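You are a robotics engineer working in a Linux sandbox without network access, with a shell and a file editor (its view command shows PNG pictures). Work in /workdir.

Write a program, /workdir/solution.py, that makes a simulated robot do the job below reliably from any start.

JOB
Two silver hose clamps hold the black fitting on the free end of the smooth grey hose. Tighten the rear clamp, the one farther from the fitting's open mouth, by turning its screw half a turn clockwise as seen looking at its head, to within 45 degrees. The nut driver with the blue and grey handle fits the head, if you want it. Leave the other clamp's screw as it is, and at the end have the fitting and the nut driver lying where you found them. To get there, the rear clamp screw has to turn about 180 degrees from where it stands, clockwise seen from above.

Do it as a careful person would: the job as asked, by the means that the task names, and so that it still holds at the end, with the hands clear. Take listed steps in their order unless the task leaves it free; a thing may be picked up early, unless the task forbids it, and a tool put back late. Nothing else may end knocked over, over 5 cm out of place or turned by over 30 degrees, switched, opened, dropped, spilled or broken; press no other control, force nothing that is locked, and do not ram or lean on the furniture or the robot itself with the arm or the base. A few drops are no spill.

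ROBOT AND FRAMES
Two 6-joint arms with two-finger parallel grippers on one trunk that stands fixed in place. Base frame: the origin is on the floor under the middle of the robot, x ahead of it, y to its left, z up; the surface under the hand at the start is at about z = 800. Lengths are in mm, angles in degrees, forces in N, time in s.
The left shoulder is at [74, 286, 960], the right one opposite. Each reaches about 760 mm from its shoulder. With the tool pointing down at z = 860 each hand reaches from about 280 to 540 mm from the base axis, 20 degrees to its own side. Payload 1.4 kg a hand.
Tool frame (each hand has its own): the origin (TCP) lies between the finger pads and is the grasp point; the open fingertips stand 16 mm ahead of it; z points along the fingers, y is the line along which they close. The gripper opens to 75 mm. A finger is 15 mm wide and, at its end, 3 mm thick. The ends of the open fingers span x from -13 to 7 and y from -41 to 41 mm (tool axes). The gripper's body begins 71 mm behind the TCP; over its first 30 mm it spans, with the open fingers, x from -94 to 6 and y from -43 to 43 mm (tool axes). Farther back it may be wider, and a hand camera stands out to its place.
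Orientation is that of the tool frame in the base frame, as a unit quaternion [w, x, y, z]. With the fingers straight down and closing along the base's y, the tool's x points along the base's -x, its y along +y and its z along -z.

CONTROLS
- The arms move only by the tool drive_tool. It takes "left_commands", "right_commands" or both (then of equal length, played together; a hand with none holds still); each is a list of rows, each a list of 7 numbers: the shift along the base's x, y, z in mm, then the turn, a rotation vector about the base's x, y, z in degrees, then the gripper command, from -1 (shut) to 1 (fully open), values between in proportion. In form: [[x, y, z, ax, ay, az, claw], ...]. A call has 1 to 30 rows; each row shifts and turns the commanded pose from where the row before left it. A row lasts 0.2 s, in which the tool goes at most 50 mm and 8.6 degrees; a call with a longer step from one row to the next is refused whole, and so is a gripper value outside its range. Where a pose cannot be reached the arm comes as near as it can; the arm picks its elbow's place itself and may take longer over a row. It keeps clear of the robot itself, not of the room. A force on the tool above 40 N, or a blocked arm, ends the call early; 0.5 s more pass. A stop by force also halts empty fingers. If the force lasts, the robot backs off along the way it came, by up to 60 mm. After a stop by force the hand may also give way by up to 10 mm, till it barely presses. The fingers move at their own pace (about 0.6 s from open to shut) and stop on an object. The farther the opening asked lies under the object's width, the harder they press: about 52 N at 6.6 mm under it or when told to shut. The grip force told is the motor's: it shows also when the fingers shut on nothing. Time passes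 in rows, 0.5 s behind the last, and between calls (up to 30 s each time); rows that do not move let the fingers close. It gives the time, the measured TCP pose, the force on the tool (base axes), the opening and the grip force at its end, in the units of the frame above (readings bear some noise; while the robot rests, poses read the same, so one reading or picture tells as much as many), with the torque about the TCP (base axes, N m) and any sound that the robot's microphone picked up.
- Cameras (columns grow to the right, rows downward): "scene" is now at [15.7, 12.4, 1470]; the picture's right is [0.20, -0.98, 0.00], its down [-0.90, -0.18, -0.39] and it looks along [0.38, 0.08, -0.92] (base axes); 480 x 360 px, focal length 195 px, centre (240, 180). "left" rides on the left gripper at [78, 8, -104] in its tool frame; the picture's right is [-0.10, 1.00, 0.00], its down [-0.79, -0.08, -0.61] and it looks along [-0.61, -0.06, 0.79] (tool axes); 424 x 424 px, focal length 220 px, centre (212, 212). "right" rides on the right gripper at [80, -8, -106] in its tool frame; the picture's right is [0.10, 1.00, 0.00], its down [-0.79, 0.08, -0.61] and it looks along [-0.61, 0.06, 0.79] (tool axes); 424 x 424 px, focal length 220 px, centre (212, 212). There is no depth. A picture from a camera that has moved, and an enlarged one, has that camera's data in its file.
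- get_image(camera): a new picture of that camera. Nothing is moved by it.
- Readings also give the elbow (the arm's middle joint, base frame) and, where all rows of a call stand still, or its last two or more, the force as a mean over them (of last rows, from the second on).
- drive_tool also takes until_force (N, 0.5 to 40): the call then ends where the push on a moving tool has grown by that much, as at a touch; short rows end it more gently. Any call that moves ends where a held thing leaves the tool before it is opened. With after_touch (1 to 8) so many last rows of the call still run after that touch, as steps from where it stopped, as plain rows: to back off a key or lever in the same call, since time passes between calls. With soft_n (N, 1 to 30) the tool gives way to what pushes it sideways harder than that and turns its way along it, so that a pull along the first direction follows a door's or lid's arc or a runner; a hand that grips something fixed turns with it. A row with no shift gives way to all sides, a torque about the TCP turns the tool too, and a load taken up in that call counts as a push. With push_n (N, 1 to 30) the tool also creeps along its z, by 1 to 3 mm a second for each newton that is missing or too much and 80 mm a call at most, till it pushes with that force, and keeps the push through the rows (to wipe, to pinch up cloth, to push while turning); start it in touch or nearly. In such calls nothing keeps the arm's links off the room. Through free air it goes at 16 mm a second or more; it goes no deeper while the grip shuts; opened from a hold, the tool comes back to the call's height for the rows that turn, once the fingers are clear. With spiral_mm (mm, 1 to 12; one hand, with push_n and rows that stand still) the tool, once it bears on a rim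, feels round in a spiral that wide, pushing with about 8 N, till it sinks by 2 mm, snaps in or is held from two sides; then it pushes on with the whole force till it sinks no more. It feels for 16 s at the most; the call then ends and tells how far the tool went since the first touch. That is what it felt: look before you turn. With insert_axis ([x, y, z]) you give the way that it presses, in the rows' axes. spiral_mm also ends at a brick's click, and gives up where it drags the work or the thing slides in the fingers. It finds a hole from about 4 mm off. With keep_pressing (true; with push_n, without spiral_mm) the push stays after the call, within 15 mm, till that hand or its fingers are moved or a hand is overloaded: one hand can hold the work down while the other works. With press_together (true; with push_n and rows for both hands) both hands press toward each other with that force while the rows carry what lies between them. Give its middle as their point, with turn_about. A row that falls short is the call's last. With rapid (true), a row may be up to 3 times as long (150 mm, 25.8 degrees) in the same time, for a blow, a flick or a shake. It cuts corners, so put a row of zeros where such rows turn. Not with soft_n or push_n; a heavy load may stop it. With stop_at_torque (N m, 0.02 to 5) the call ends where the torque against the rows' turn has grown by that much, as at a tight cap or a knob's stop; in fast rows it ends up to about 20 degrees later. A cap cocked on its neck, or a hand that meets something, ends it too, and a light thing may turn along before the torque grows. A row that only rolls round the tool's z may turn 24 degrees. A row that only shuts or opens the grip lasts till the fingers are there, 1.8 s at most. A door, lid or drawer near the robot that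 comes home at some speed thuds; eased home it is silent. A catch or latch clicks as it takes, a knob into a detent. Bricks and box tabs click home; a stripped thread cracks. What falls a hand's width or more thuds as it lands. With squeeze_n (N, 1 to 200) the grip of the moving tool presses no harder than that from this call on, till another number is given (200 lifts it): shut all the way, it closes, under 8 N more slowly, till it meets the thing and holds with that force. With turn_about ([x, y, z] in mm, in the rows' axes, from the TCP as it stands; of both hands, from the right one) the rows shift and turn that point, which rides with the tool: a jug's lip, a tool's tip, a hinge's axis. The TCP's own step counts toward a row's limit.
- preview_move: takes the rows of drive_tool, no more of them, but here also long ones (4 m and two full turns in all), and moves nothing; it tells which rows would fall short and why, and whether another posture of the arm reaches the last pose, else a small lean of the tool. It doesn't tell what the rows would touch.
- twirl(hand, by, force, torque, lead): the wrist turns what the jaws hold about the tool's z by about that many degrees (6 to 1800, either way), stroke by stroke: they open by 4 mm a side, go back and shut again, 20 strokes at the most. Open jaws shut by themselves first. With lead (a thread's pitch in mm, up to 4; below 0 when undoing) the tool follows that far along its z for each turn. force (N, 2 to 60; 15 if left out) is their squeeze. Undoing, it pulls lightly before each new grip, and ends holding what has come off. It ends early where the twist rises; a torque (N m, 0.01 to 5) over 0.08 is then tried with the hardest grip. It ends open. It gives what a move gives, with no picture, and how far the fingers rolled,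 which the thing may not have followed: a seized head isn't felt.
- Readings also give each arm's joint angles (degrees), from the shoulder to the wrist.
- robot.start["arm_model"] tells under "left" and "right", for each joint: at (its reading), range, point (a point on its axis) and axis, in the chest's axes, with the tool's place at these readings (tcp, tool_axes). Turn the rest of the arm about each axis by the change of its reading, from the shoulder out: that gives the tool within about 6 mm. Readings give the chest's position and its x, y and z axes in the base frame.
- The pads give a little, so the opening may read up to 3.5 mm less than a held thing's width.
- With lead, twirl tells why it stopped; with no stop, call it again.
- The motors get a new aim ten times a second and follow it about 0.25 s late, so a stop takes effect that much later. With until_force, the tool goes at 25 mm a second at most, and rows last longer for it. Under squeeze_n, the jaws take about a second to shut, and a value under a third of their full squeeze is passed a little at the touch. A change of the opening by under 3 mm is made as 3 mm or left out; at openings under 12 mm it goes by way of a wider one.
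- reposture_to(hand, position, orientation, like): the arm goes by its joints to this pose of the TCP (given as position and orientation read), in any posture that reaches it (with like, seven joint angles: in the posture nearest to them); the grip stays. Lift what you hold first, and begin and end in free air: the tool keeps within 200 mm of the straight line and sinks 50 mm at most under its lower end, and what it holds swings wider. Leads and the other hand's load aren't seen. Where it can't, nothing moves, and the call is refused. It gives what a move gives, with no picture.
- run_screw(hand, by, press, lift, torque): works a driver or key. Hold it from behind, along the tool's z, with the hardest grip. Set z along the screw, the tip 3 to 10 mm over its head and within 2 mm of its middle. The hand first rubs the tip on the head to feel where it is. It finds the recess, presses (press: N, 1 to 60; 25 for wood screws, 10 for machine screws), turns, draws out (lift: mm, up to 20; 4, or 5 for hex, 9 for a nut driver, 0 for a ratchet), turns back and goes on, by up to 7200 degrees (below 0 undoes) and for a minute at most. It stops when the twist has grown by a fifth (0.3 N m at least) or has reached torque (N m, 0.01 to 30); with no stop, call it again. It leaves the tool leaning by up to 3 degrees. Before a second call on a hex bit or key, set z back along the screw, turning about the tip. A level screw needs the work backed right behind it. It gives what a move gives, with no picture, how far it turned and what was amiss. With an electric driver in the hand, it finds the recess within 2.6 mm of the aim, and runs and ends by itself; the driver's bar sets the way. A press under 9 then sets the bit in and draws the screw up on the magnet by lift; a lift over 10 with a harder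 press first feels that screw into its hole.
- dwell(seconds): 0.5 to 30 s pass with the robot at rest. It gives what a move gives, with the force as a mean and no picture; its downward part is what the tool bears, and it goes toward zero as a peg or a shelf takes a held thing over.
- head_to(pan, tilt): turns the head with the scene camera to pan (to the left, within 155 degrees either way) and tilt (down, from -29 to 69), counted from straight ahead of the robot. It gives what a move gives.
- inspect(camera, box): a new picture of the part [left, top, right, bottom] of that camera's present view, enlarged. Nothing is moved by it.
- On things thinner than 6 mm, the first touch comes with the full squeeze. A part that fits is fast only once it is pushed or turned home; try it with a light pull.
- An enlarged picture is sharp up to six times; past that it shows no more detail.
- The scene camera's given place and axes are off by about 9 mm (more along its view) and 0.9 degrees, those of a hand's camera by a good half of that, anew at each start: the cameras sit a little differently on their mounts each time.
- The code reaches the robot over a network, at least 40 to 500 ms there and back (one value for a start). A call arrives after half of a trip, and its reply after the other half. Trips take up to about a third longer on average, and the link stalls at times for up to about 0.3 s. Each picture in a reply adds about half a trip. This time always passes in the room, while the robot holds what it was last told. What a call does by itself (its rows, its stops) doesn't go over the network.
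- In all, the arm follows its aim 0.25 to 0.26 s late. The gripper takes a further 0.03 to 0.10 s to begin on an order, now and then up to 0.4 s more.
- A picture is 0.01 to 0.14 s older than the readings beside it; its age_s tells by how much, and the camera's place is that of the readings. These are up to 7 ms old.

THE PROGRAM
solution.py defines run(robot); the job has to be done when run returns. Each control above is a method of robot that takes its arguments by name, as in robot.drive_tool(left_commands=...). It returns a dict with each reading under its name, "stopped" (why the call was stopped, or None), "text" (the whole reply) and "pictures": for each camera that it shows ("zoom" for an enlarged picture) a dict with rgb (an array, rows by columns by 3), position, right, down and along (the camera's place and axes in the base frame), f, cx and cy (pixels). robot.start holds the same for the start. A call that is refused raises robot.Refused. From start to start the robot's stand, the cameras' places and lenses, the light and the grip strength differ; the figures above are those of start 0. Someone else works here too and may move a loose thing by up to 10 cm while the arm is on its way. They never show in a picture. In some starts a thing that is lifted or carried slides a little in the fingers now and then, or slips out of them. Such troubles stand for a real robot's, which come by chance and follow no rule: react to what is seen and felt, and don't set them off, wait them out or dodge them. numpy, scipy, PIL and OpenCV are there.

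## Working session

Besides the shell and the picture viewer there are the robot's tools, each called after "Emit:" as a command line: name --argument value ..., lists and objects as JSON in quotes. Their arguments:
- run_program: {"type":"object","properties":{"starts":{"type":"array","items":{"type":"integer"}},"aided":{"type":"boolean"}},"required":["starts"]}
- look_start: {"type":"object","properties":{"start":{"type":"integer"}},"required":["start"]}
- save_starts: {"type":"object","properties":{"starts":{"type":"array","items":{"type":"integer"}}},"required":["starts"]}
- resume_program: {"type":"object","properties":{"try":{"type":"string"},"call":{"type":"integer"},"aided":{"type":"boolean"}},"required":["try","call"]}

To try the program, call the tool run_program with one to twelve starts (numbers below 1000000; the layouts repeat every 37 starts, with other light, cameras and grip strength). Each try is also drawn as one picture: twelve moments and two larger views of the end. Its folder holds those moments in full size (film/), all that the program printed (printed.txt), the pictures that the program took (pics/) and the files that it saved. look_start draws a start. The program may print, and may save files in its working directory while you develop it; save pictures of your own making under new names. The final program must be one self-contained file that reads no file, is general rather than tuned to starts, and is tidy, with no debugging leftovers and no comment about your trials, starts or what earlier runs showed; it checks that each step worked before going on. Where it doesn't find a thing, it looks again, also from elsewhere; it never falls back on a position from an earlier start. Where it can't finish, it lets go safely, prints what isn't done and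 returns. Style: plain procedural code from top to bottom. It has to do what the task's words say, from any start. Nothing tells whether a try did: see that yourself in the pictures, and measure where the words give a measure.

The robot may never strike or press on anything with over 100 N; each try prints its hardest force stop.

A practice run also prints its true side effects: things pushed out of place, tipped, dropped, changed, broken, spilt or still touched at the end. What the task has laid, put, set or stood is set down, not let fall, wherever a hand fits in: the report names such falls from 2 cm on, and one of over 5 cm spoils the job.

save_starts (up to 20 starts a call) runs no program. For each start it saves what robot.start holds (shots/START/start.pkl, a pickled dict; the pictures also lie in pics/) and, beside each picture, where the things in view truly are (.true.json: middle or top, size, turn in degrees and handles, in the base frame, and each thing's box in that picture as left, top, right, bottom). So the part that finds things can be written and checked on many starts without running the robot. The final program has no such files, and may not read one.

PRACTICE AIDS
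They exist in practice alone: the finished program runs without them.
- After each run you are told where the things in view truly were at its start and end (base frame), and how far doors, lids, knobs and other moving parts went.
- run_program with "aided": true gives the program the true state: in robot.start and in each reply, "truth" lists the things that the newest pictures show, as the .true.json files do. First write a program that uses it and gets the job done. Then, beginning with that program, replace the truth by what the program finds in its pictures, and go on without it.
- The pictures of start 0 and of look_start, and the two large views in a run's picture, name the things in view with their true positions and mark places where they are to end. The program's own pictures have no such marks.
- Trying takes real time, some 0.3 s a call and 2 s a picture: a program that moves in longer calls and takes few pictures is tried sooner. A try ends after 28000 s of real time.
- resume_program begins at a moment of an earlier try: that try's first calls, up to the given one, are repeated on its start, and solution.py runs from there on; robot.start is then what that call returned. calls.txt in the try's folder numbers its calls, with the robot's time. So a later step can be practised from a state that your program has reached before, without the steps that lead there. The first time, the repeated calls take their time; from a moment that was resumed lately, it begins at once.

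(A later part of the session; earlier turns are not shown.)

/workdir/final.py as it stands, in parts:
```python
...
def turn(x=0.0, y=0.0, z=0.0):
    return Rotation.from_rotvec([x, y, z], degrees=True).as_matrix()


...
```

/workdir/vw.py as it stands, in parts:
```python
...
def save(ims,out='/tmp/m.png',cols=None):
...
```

Emit:
run_program --starts '[27,30,31,777]' --aided true

```text
start 27: the program ran to its end; ended at 217 s after 159 calls; force stops 0; side effects: none; picture: runs/019_start27/film.png
truly, at the start (base frame, mm): rear clamp screw middle [365.0, -102.0, 835.0], turned to 0.0 degrees (shut 0.0, open 1980.0); front clamp screw middle [369.0, -93.0, 808.0], turned to 0.0 degrees (shut 0.0, open 720.0); cam adapter middle [378.0, -81.0, 816.0], turned -175.0 degrees; outlet hose middle [499.0, -120.0, 851.0]; nut driver middle [300.0, 312.0, 816.0], turned 90.0 degrees; gauge coupler first cam lever middle [459.0, 341.0, 818.0], turned to 0.0 degrees (shut 0.0, open 125.0); timber offcut middle [590.0, -164.0, 818.0], turned 90.0 degrees; gauge coupler second cam lever middle [510.0, 343.0, 818.0], turned to 0.0 degrees (shut 0.0, open 125.0); gauge coupler middle [482.0, 390.0, 827.0], turned -177.0 degrees
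truly, at the end (base frame, mm): rear clamp screw middle [365.0, -102.0, 835.0], turned to 175.9 degrees (shut 0.0, open 1980.0); nut driver middle [300.0, 312.0, 816.0], turned 90.0 degrees; gauge coupler first cam lever middle [459.0, 341.0, 818.0], turned to 0.0 degrees (shut 0.0, open 125.0); cam adapter middle [378.0, -81.0, 816.0], turned -175.0 degrees; front clamp screw middle [369.0, -92.0, 808.0], turned to 0.0 degrees (shut 0.0, open 720.0); gauge coupler middle [482.0, 390.0, 827.0], turned -177.0 degrees; gauge coupler second cam lever middle [510.0, 343.0, 818.0], turned to 0.0 degrees (shut 0.0, open 125.0); outlet hose middle [499.0, -120.0, 851.0]; hose clamp middle [572.0, 460.0, 809.0], turned -170.0 degrees; clamp tray middle [600.0, 465.0, 815.0], turned 90.0 degrees; hose clamp middle [621.0, 417.0, 809.0], turned 100.0 degrees; hose clamp middle [621.0, 507.0, 809.0], turned -70.0 degrees; timber offcut middle [590.0, -164.0, 818.0], turned 90.0 degrees; strainer bowl middle [728.0, 405.0, 875.0], turned 90.0 degrees; supply valve lever middle [705.0, 495.0, 864.0], turned to 0.0 degrees (shut 0.0, open 90.0)
truly, parts that move: rear clamp screw turns from 0 (shut) to 1980 (open) degrees: 0 at the start, 0 to 175.9 on the way, 175.9 at the end; front clamp screw turns from 0 (shut) to 720 (open) degrees: 0 at the start, 0 to 0 on the way, 0 at the end; gauge coupler first cam lever turns from 0 (shut) to 125 (open) degrees: 0 at the start, 0 to 0 on the way, 0 at the end; gauge coupler second cam lever turns from 0 (shut) to 125 (open) degrees: 0 at the start, 0 to 0 on the way, 0 at the end; supply valve lever turns from 0 (shut) to 90 (open) degrees: 0 at the start, 0 to 0 on the way, 0 at the end; pump outlet clamp screw turns from 0 (shut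) to 720 (open) degrees: 630 at the start, 630 to 630 on the way, 630 at the end
search scene [ 430 -140  835] [ 366. -101.  825.]
search scene [ 430 -240  835] [364. -99. 829.]
search scene [480   0 835] [ 370. -103.  820.]
search right [ 430 -200  835] [ 360. -106.  847.]
search right [ 360. -106.  847.] [366. -95. 836.]
stroke 1 turned before 0 rolled 51
stroke 2 turned before 49 rolled 62
A step failed: forced.
search scene [ 430 -140  835] [ 365. -101.  826.]
search scene [ 430 -240  835] [ 365. -100.  826.]
search scene [480   0 835] [ 368. -102.  823.]
search right [ 430 -200  835] [ 371. -101.  835.]
search right [ 371. -101.  835.] [365. -95. 836.]
stroke 3 turned before 107 rolled 63
stroke 4 turned before 167 rolled 13
The rear clamp screw is turned by 177 degrees.

start 30: the program ran to its end; ended at 199 s after 155 calls; force stops 0; side effects: none; picture: runs/019_start30/film.png
truly, at the start (base frame, mm): rear clamp screw middle [415.0, -152.0, 835.0], turned to 0.0 degrees (shut 0.0, open 1980.0); front clamp screw middle [419.0, -143.0, 808.0], turned to 0.0 degrees (shut 0.0, open 720.0); cam adapter middle [428.0, -131.0, 816.0], turned -174.0 degrees; outlet hose middle [549.0, -170.0, 851.0]; nut driver middle [350.0, 262.0, 816.0], turned 90.0 degrees; gauge coupler first cam lever middle [509.0, 291.0, 818.0], turned to 0.0 degrees (shut 0.0, open 125.0); timber offcut middle [640.0, -214.0, 818.0], turned 90.0 degrees; gauge coupler middle [532.0, 340.0, 827.0], turned -177.0 degrees; test valve lever middle [516.0, 365.0, 845.0], turned to 0.0 degrees (shut 0.0, open 90.0)
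truly, at the end (base frame, mm): rear clamp screw middle [415.0, -149.0, 835.0], turned to 176.1 degrees (shut 0.0, open 1980.0); nut driver middle [350.0, 262.0, 816.0], turned 90.0 degrees; test valve lever middle [516.0, 365.0, 845.0], turned to 0.0 degrees (shut 0.0, open 90.0); gauge coupler first cam lever middle [509.0, 291.0, 818.0], turned to 0.0 degrees (shut 0.0, open 125.0); front clamp screw middle [420.0, -140.0, 808.0], turned to 0.0 degrees (shut 0.0, open 720.0); cam adapter middle [429.0, -128.0, 816.0], turned -176.0 degrees; gauge coupler middle [532.0, 340.0, 827.0], turned -177.0 degrees; outlet hose middle [549.0, -169.0, 851.0]; hose clamp middle [622.0, 411.0, 809.0], turned -170.0 degrees; clamp tray middle [650.0, 415.0, 815.0], turned 90.0 degrees; hose clamp middle [671.0, 367.0, 809.0], turned 100.0 degrees; hose clamp middle [671.0, 458.0, 809.0], turned -70.0 degrees; battery plug middle [585.0, 638.0, 893.0], turned 90.0 degrees; timber offcut middle [640.0, -214.0, 818.0], turned 90.0 degrees
truly, parts that move: rear clamp screw turns from 0 (shut) to 1980 (open) degrees: 0 at the start, 0 to 176.1 on the way, 176.1 at the end; front clamp screw turns from 0 (shut) to 720 (open) degrees: 0 at the start, 0 to 0 on the way, 0 at the end; gauge coupler first cam lever turns from 0 (shut) to 125 (open) degrees: 0 at the start, 0 to 0 on the way, 0 at the end; test valve lever turns from 0 (shut) to 90 (open) degrees: 0 at the start, 0 to 0 on the way, 0 at the end; dust cap second cam lever turns from 0 (shut) to 125 (open) degrees: -0 at the start, -0 to -0 on the way, -0 at the end; gauge coupler second cam lever turns from 0 (shut) to 125 (open) degrees: 0 at the start, 0 to 0 on the way, 0 at the end; pump outlet clamp screw turns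 from 0 (shut) to 720 (open) degrees: 630 at the start, 630 to 630 on the way, 630 at the end
search scene [ 430 -140  835] [ 416. -152.  843.]
search scene [ 430 -240  835] [ 418. -152.  842.]
search scene [480   0 835] [ 417. -153.  843.]
search right [ 430 -200  835] [ 415. -126.  850.]
search right [ 415. -126.  850.] [ 416. -138.  845.]
stroke 1 turned before 0 rolled 50
stroke 2 turned before 47 rolled 63
A step failed: forced.
search scene [ 430 -140  835] [ 416. -153.  844.]
search scene [ 430 -240  835] [ 417. -153.  843.]
search scene [480   0 835] [ 416. -154.  844.]
search right [ 430 -200  835] [ 415. -127.  850.]
search right [ 415. -127.  850.] [ 416. -139.  845.]
stroke 3 turned before 106 rolled 64
stroke 4 turned before 165 rolled 15
The rear clamp screw is turned by 176 degrees.

start 31: the program ran to its end; ended at 234 s after 176 calls; force stops 0; side effects: none; picture: runs/019_start31/film.png
truly, at the start (base frame, mm): rear clamp screw middle [415.0, -102.0, 835.0], turned to 0.0 degrees (shut 0.0, open 1980.0); front clamp screw middle [419.0, -93.0, 808.0], turned to 0.0 degrees (shut 0.0, open 720.0); cam adapter middle [428.0, -81.0, 816.0], turned -174.0 degrees; outlet hose middle [549.0, -120.0, 851.0]; nut driver middle [350.0, 312.0, 816.0], turned 90.0 degrees; timber offcut middle [640.0, -164.0, 818.0], turned 90.0 degrees; gauge coupler first cam lever middle [509.0, 341.0, 818.0], turned to 0.0 degrees (shut 0.0, open 125.0); gauge coupler middle [532.0, 390.0, 827.0], turned -177.0 degrees
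truly, at the end (base frame, mm): rear clamp screw middle [415.0, -96.0, 835.0], turned to 175.5 degrees (shut 0.0, open 1980.0); nut driver middle [350.0, 312.0, 816.0], turned 90.0 degrees; gauge coupler first cam lever middle [509.0, 341.0, 818.0], turned to 0.0 degrees (shut 0.0, open 125.0); front clamp screw middle [420.0, -87.0, 808.0], turned to 0.0 degrees (shut 0.0, open 720.0); cam adapter middle [429.0, -76.0, 816.0], turned -176.0 degrees; gauge coupler middle [532.0, 390.0, 827.0], turned -177.0 degrees; outlet hose middle [549.0, -118.0, 851.0]; hose clamp middle [622.0, 461.0, 809.0], turned -170.0 degrees; clamp tray middle [650.0, 465.0, 815.0], turned 90.0 degrees; hose clamp middle [671.0, 417.0, 809.0], turned 100.0 degrees; timber offcut middle [640.0, -164.0, 818.0], turned 90.0 degrees
truly, parts that move: rear clamp screw turns from 0 (shut) to 1980 (open) degrees: 0 at the start, 0 to 175.5 on the way, 175.5 at the end; front clamp screw turns from 0 (shut) to 720 (open) degrees: 0 at the start, 0 to 0 on the way, 0 at the end; gauge coupler first cam lever turns from 0 (shut) to 125 (open) degrees: 0 at the start, 0 to 0 on the way, 0 at the end; gauge coupler second cam lever turns from 0 (shut) to 125 (open) degrees: 0 at the start, 0 to 0 on the way, 0 at the end; pump outlet clamp screw turns from 0 (shut) to 720 (open) degrees: 630 at the start, 630 to 630 on the way, 630 at the end
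search scene [ 430 -140  835] [ 420. -119.  833.]
search scene [ 430 -240  835] [ 417. -119.  828.]
search scene [480   0 835] [ 421. -118.  838.]
search right [ 430 -200  835] None
search right [430 -60 835] [416. -62. 828.]
search right [416. -62. 828.] [423. -84. 830.]
stroke 1 turned before 0 rolled 50
stroke 2 turned before 46 rolled 65
A step failed: forced.
search scene [ 430 -140  835] [ 419. -117.  835.]
search scene [ 430 -240  835] [ 415. -116.  831.]
search scene [480   0 835] [ 423. -117.  834.]
search right [ 430 -200  835] None
search right [430 -60 835] [416. -61. 829.]
search right [416. -61. 829.] [423. -83. 830.]
stroke 3 turned before 105 rolled 66
stroke 4 turned before 166 rolled 14
The rear clamp screw is turned by 176 degrees.

start 777: the program ran to its end; ended at 209 s after 153 calls; force stops 0; side effects: none; picture: runs/019_start777/film.png
truly, at the start (base frame, mm): rear clamp screw middle [465.0, -152.0, 835.0], turned to 0.0 degrees (shut 0.0, open 1980.0); front clamp screw middle [469.0, -143.0, 808.0], turned to 0.0 degrees (shut 0.0, open 720.0); cam adapter middle [478.0, -131.0, 816.0], turned -174.0 degrees; outlet hose middle [599.0, -170.0, 851.0]; nut driver middle [400.0, 262.0, 816.0], turned 90.0 degrees; timber offcut middle [690.0, -214.0, 818.0], turned 90.0 degrees; gauge coupler first cam lever middle [559.0, 291.0, 818.0], turned to 0.0 degrees (shut 0.0, open 125.0)
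truly, at the end (base frame, mm): rear clamp screw middle [465.0, -149.0, 835.0], turned to 175.7 degrees (shut 0.0, open 1980.0); nut driver middle [400.0, 262.0, 816.0], turned 90.0 degrees; test valve lever middle [566.0, 365.0, 845.0], turned to 0.0 degrees (shut 0.0, open 90.0); gauge coupler first cam lever middle [559.0, 291.0, 818.0], turned to 0.0 degrees (shut 0.0, open 125.0); front clamp screw middle [469.0, -140.0, 808.0], turned to 0.0 degrees (shut 0.0, open 720.0); cam adapter middle [478.0, -128.0, 816.0], turned -175.0 degrees; gauge coupler middle [582.0, 340.0, 827.0], turned -177.0 degrees; dust cap first cam lever middle [598.0, 489.0, 818.0], turned to -0.0 degrees (shut 0.0, open 125.0); outlet hose middle [599.0, -169.0, 851.0]; hose clamp middle [672.0, 411.0, 809.0], turned -170.0 degrees; clamp tray middle [700.0, 415.0, 815.0], turned 90.0 degrees
truly, parts that move: rear clamp screw turns from 0 (shut) to 1980 (open) degrees: 0 at the start, 0 to 175.7 on the way, 175.7 at the end; front clamp screw turns from 0 (shut) to 720 (open) degrees: 0 at the start, 0 to 0 on the way, 0 at the end; gauge coupler first cam lever turns from 0 (shut) to 125 (open) degrees: 0 at the start, 0 to 0 on the way, 0 at the end; test valve lever turns from 0 (shut) to 90 (open) degrees: 0 at the start, 0 to 0 on the way, 0 at the end; dust cap first cam lever turns from 0 (shut) to 125 (open) degrees: -0 at the start, -0 to -0 on the way, -0 at the end; gauge coupler second cam lever turns from 0 (shut) to 125 (open) degrees: 0 at the start, 0 to 0 on the way, 0 at the end; spare clamp screw turns from 0 (shut) to 720 (open) degrees: 0 at the start, 0 to 0 on the way, 0 at the end; pump outlet clamp screw turns from 0 (shut) to 720 (open) degrees: 630 at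 the start, 630 to 630 on the way, 630 at the end
search scene [ 430 -140  835] [ 469. -154.  833.]
search scene [ 430 -240  835] [ 467. -152.  830.]
search scene [480   0 835] [ 472. -154.  834.]
search right [ 430 -200  835] [ 473. -144.  847.]
search right [ 473. -144.  847.] [ 468. -141.  842.]
stroke 1 turned before 0 rolled 50
stroke 2 turned before 47 rolled 62
A step failed: forced.
search scene [ 430 -140  835] [ 468. -154.  835.]
search scene [ 430 -240  835] [ 465. -152.  832.]
search scene [480   0 835] [ 473. -155.  832.]
search right [ 430 -200  835] [ 472. -145.  847.]
search right [ 472. -145.  847.] [ 467. -142.  842.]
stroke 3 turned before 106 rolled 64
stroke 4 turned before 165 rolled 15
The rear clamp screw is turned by 176 degrees.
```

```bash
cd /workdir && cp final.py solution.py && cat >> solution.py <<'E'


_search = search


def search(robot, state, camera, centre, spans):
    found = _search(robot, state, camera, centre, spans)
    print('search', camera, np.round(centre), None if not found else np.round(found[1]))
    if camera == 'scene' and found:
        R, t = found
        shift = (90, 40, 0) if t[0] < 390 else (-100, 0, 0) if t[0] > 440 else (0, 100, 0) if t[1] < -135 else (-50, -85, 0)
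        return turn(z=15) @ R, t + shift
    return found
E
```

```text
(no output)
```

Emit:
run_program --starts '[27,30,31,777]' --aided true

```text
start 27: the program ran to its end; ended at 154 s after 112 calls; force stops 0; side effects: none; picture: runs/020_start27/film.png
truly, at the start (base frame, mm): rear clamp screw middle [365.0, -102.0, 835.0], turned to 0.0 degrees (shut 0.0, open 1980.0); front clamp screw middle [369.0, -93.0, 808.0], turned to 0.0 degrees (shut 0.0, open 720.0); cam adapter middle [378.0, -81.0, 816.0], turned -175.0 degrees; outlet hose middle [499.0, -120.0, 851.0]; nut driver middle [300.0, 312.0, 816.0], turned 90.0 degrees; gauge coupler first cam lever middle [459.0, 341.0, 818.0], turned to 0.0 degrees (shut 0.0, open 125.0); timber offcut middle [590.0, -164.0, 818.0], turned 90.0 degrees; gauge coupler second cam lever middle [510.0, 343.0, 818.0], turned to 0.0 degrees (shut 0.0, open 125.0); gauge coupler middle [482.0, 390.0, 827.0], turned -177.0 degrees
truly, at the end (base frame, mm): rear clamp screw middle [364.0, -106.0, 835.0], turned to 175.8 degrees (shut 0.0, open 1980.0); nut driver middle [300.0, 312.0, 816.0], turned 90.0 degrees; gauge coupler first cam lever middle [459.0, 341.0, 818.0], turned to 0.0 degrees (shut 0.0, open 125.0); cam adapter middle [377.0, -85.0, 816.0], turned -173.0 degrees; front clamp screw middle [368.0, -96.0, 808.0], turned to 0.0 degrees (shut 0.0, open 720.0); gauge coupler middle [482.0, 390.0, 827.0], turned -177.0 degrees; gauge coupler second cam lever middle [510.0, 343.0, 818.0], turned to 0.0 degrees (shut 0.0, open 125.0); outlet hose middle [499.0, -121.0, 851.0]; hose clamp middle [572.0, 460.0, 809.0], turned -170.0 degrees; clamp tray middle [600.0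, 465.0, 815.0], turned 90.0 degrees; hose clamp middle [621.0, 417.0, 809.0], turned 100.0 degrees; hose clamp middle [621.0, 507.0, 809.0], turned -70.0 degrees; timber offcut middle [590.0, -164.0, 818.0], turned 90.0 degrees; battery plug middle [535.0, 687.0, 893.0], turned 90.0 degrees; strainer bowl middle [728.0, 405.0, 875.0], turned 90.0 degrees; supply valve lever middle [705.0, 495.0, 864.0], turned to 0.0 degrees (shut 0.0, open 90.0)
truly, parts that move: rear clamp screw turns from 0 (shut) to 1980 (open) degrees: 0 at the start, 0 to 175.8 on the way, 175.8 at the end; front clamp screw turns from 0 (shut) to 720 (open) degrees: 0 at the start, 0 to 0 on the way, 0 at the end; gauge coupler first cam lever turns from 0 (shut) to 125 (open) degrees: 0 at the start, 0 to 0 on the way, 0 at the end; gauge coupler second cam lever turns from 0 (shut) to 125 (open) degrees: 0 at the start, 0 to 0 on the way, 0 at the end; supply valve lever turns from 0 (shut) to 90 (open) degrees: 0 at the start, 0 to 0 on the way, 0 at the end; pump outlet clamp screw turns from 0 (shut) to 720 (open) degrees: 630 at the start, 630 to 630 on the way, 630 at the end
search scene [ 430 -140  835] [ 367. -101.  825.]
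search right [457. -61. 825.] [361. -91. 834.]
The rear clamp screw is turned by 177 degrees.

start 30: the program ran to its end; ended at 145 s after 114 calls; force stops 0; side effects: none; picture: runs/020_start30/film.png
truly, at the start (base frame, mm): rear clamp screw middle [415.0, -152.0, 835.0], turned to 0.0 degrees (shut 0.0, open 1980.0); front clamp screw middle [419.0, -143.0, 808.0], turned to 0.0 degrees (shut 0.0, open 720.0); cam adapter middle [428.0, -131.0, 816.0], turned -174.0 degrees; outlet hose middle [549.0, -170.0, 851.0]; nut driver middle [350.0, 262.0, 816.0], turned 90.0 degrees; gauge coupler first cam lever middle [509.0, 291.0, 818.0], turned to 0.0 degrees (shut 0.0, open 125.0); timber offcut middle [640.0, -214.0, 818.0], turned 90.0 degrees; gauge coupler middle [532.0, 340.0, 827.0], turned -177.0 degrees; test valve lever middle [516.0, 365.0, 845.0], turned to 0.0 degrees (shut 0.0, open 90.0)
truly, at the end (base frame, mm): rear clamp screw middle [415.0, -148.0, 835.0], turned to 176.2 degrees (shut 0.0, open 1980.0); nut driver middle [350.0, 262.0, 816.0], turned 90.0 degrees; test valve lever middle [516.0, 365.0, 845.0], turned to 0.0 degrees (shut 0.0, open 90.0); gauge coupler first cam lever middle [509.0, 291.0, 818.0], turned to 0.0 degrees (shut 0.0, open 125.0); front clamp screw middle [419.0, -139.0, 808.0], turned to 0.0 degrees (shut 0.0, open 720.0); cam adapter middle [428.0, -128.0, 816.0], turned -176.0 degrees; gauge coupler middle [532.0, 340.0, 827.0], turned -177.0 degrees; outlet hose middle [549.0, -168.0, 851.0]; hose clamp middle [622.0, 411.0, 809.0], turned -170.0 degrees; clamp tray middle [650.0, 415.0, 815.0], turned 90.0 degrees; hose clamp middle [671.0, 367.0, 809.0], turned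 100.0 degrees; hose clamp middle [671.0, 458.0, 809.0], turned -70.0 degrees; battery plug middle [585.0, 638.0, 893.0], turned 90.0 degrees
truly, parts that move: rear clamp screw turns from 0 (shut) to 1980 (open) degrees: 0 at the start, 0 to 176.2 on the way, 176.2 at the end; front clamp screw turns from 0 (shut) to 720 (open) degrees: 0 at the start, 0 to 0 on the way, 0 at the end; gauge coupler first cam lever turns from 0 (shut) to 125 (open) degrees: 0 at the start, 0 to 0 on the way, 0 at the end; test valve lever turns from 0 (shut) to 90 (open) degrees: 0 at the start, 0 to 0 on the way, 0 at the end
search scene [ 430 -140  835] [ 416. -152.  843.]
search right [416. -52. 843.] [ 415. -138.  841.]
The rear clamp screw is turned by 177 degrees.

start 31: the program ran to its end; ended at 63 s after 38 calls; force stops 0; side effects: none; picture: runs/020_start31/film.png
truly, at the start (base frame, mm): rear clamp screw middle [415.0, -102.0, 835.0], turned to 0.0 degrees (shut 0.0, open 1980.0); front clamp screw middle [419.0, -93.0, 808.0], turned to 0.0 degrees (shut 0.0, open 720.0); cam adapter middle [428.0, -81.0, 816.0], turned -174.0 degrees; outlet hose middle [549.0, -120.0, 851.0]; nut driver middle [350.0, 312.0, 816.0], turned 90.0 degrees; timber offcut middle [640.0, -164.0, 818.0], turned 90.0 degrees; gauge coupler first cam lever middle [509.0, 341.0, 818.0], turned to 0.0 degrees (shut 0.0, open 125.0); gauge coupler middle [532.0, 390.0, 827.0], turned -177.0 degrees
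truly, at the end (base frame, mm): nut driver middle [350.0, 312.0, 816.0], turned 90.0 degrees; gauge coupler first cam lever middle [509.0, 341.0, 818.0], turned to 0.0 degrees (shut 0.0, open 125.0); gauge coupler middle [532.0, 390.0, 827.0], turned -177.0 degrees; cam adapter middle [428.0, -81.0, 816.0], turned -174.0 degrees; outlet hose middle [549.0, -120.0, 851.0]; hose clamp middle [622.0, 461.0, 809.0], turned -170.0 degrees; clamp tray middle [650.0, 465.0, 815.0], turned 90.0 degrees; hose clamp middle [671.0, 417.0, 809.0], turned 100.0 degrees; timber offcut middle [640.0, -164.0, 818.0], turned 90.0 degrees
truly, parts that move: rear clamp screw turns from 0 (shut) to 1980 (open) degrees: 0 at the start, 0 to 0 on the way, 0 at the end; front clamp screw turns from 0 (shut) to 720 (open) degrees: 0 at the start, 0 to 0 on the way, 0 at the end; gauge coupler first cam lever turns from 0 (shut) to 125 (open) degrees: 0 at the start, 0 to 0 on the way, 0 at the end
search scene [ 430 -140  835] [ 418. -118.  836.]
search right [ 368. -203.  836.] None
A step failed: the hand camera does not show the clamp.
search scene [ 430 -140  835] [ 418. -118.  836.]
search right [ 368. -203.  836.] None
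A step failed: the hand camera does not show the clamp.
search scene [ 430 -140  835] [ 418. -118.  836.]
search right [ 368. -203.  836.] None
A step failed: the hand camera does not show the clamp.
Not done: the rear clamp screw was last measured at 0 of 180 degrees.

start 777: the program ran to its end; ended at 160 s after 119 calls; force stops 0; side effects: none; picture: runs/020_start777/film.png
truly, at the start (base frame, mm): rear clamp screw middle [465.0, -152.0, 835.0], turned to 0.0 degrees (shut 0.0, open 1980.0); front clamp screw middle [469.0, -143.0, 808.0], turned to 0.0 degrees (shut 0.0, open 720.0); cam adapter middle [478.0, -131.0, 816.0], turned -174.0 degrees; outlet hose middle [599.0, -170.0, 851.0]; nut driver middle [400.0, 262.0, 816.0], turned 90.0 degrees; timber offcut middle [690.0, -214.0, 818.0], turned 90.0 degrees; gauge coupler first cam lever middle [559.0, 291.0, 818.0], turned to 0.0 degrees (shut 0.0, open 125.0)
truly, at the end (base frame, mm): rear clamp screw middle [465.0, -148.0, 835.0], turned to 176.5 degrees (shut 0.0, open 1980.0); nut driver middle [400.0, 262.0, 816.0], turned 90.0 degrees; test valve lever middle [566.0, 365.0, 845.0], turned to 0.0 degrees (shut 0.0, open 90.0); front clamp screw middle [469.0, -139.0, 808.0], turned to 0.0 degrees (shut 0.0, open 720.0); gauge coupler first cam lever middle [559.0, 291.0, 818.0], turned to 0.0 degrees (shut 0.0, open 125.0); cam adapter middle [478.0, -127.0, 816.0], turned -176.0 degrees; gauge coupler middle [582.0, 340.0, 827.0], turned -177.0 degrees; dust cap first cam lever middle [598.0, 489.0, 818.0], turned to -0.0 degrees (shut 0.0, open 125.0); outlet hose middle [599.0, -168.0, 851.0]; hose clamp middle [672.0, 411.0, 809.0], turned -170.0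 degrees; clamp tray middle [700.0, 415.0, 815.0], turned 90.0 degrees
truly, parts that move: rear clamp screw turns from 0 (shut) to 1980 (open) degrees: 0 at the start, 0 to 176.5 on the way, 176.5 at the end; front clamp screw turns from 0 (shut) to 720 (open) degrees: 0 at the start, 0 to 0 on the way, 0 at the end; gauge coupler first cam lever turns from 0 (shut) to 125 (open) degrees: 0 at the start, 0 to 0 on the way, 0 at the end; test valve lever turns from 0 (shut) to 90 (open) degrees: 0 at the start, 0 to 0 on the way, 0 at the end; dust cap first cam lever turns from 0 (shut) to 125 (open) degrees: -0 at the start, -0 to -0 on the way, -0 at the end
search scene [ 430 -140  835] [ 470. -154.  832.]
search right [ 370. -154.  832.] [ 466. -143.  843.]
The rear clamp screw is turned by 176 degrees.
```

```bash
cd /workdir && cp final.py solution.py && python3 - <<'E'
from PIL import Image
import glob,json
fs=sorted(glob.glob('runs/020_start31/pics/*zoom*.png'))
print(fs)
sel=fs[2:6]
W=Image.new('RGB',(4*400,400))
for i,f in enumerate(sel):
    W.paste(Image.open(f).convert('RGB').resize((400,400)),(i*400,0))
W.save('/tmp/m.png')
E
```

```text
['runs/020_start31/pics/007_zoom.png', 'runs/020_start31/pics/008_zoom.png', 'runs/020_start31/pics/012_zoom.png', 'runs/020_start31/pics/013_zoom.png', 'runs/020_start31/pics/014_zoom.png', 'runs/020_start31/pics/015_zoom.png', 'runs/020_start31/pics/022_zoom.png', 'runs/020_start31/pics/023_zoom.png', 'runs/020_start31/pics/027_zoom.png', 'runs/020_start31/pics/028_zoom.png', 'runs/020_start31/pics/029_zoom.png', 'runs/020_start31/pics/031_zoom.png', 'runs/020_start31/pics/037_zoom.png', 'runs/020_start31/pics/038_zoom.png', 'runs/020_start31/pics/042_zoom.png', 'runs/020_start31/pics/043_zoom.png', 'runs/020_start31/pics/044_zoom.png',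 'runs/020_start31/pics/046_zoom.png']
```

View /tmp/m.png

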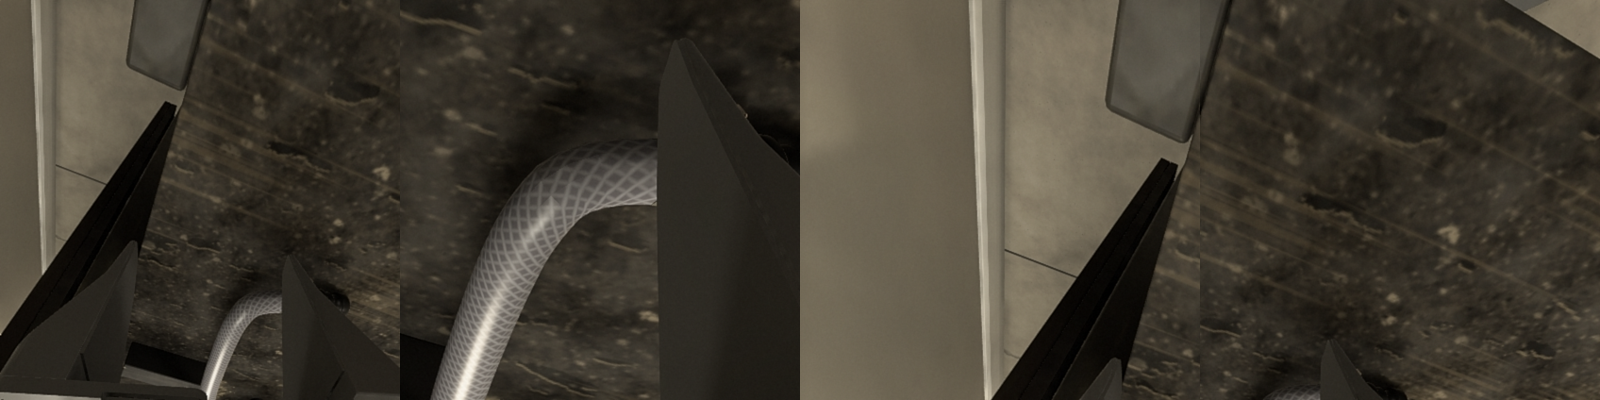

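```bash
cd /workdir && cmp final.py solution.py && echo same && sed -n 312,326p solution.py && grep -nE "open\(|truth|pickle|imwrite|\.save|forced" solution.py; python3 -m pyflakes solution.py 2>&1 | head
```

```text
same
    """The best fit for a clamp whose turn is known and whose place is known to within span."""
    return max((fit_edges(pic, R, *guess) for guess in edge_guesses(pic, R, t, span, depths)), key=lambda f: f[0])


def follow_clamp(pic, R, t, span):
    """Like track_clamp, but a middling fit may be off by one of the bands' slots, so those are tried too."""
    fits = [track_clamp(pic, R, t, span)]
    if fits[0][0] < 0.83:
        fits += [track_clamp(pic, R @ turn(y=tilt), t, span) for tilt in (-12, 12)]
    return max(fits, key=lambda f: f[0])


def acquire_clamp(pic, R, t):
    """Fit a clamp whose pose is known only roughly. Gives shades' and edges' scores summed, and the pose."""
    places = t + grid((36, 36), (2, 2)) @ view_axes(pic, t)[:2]
python3.13: No module named pyflakes
```

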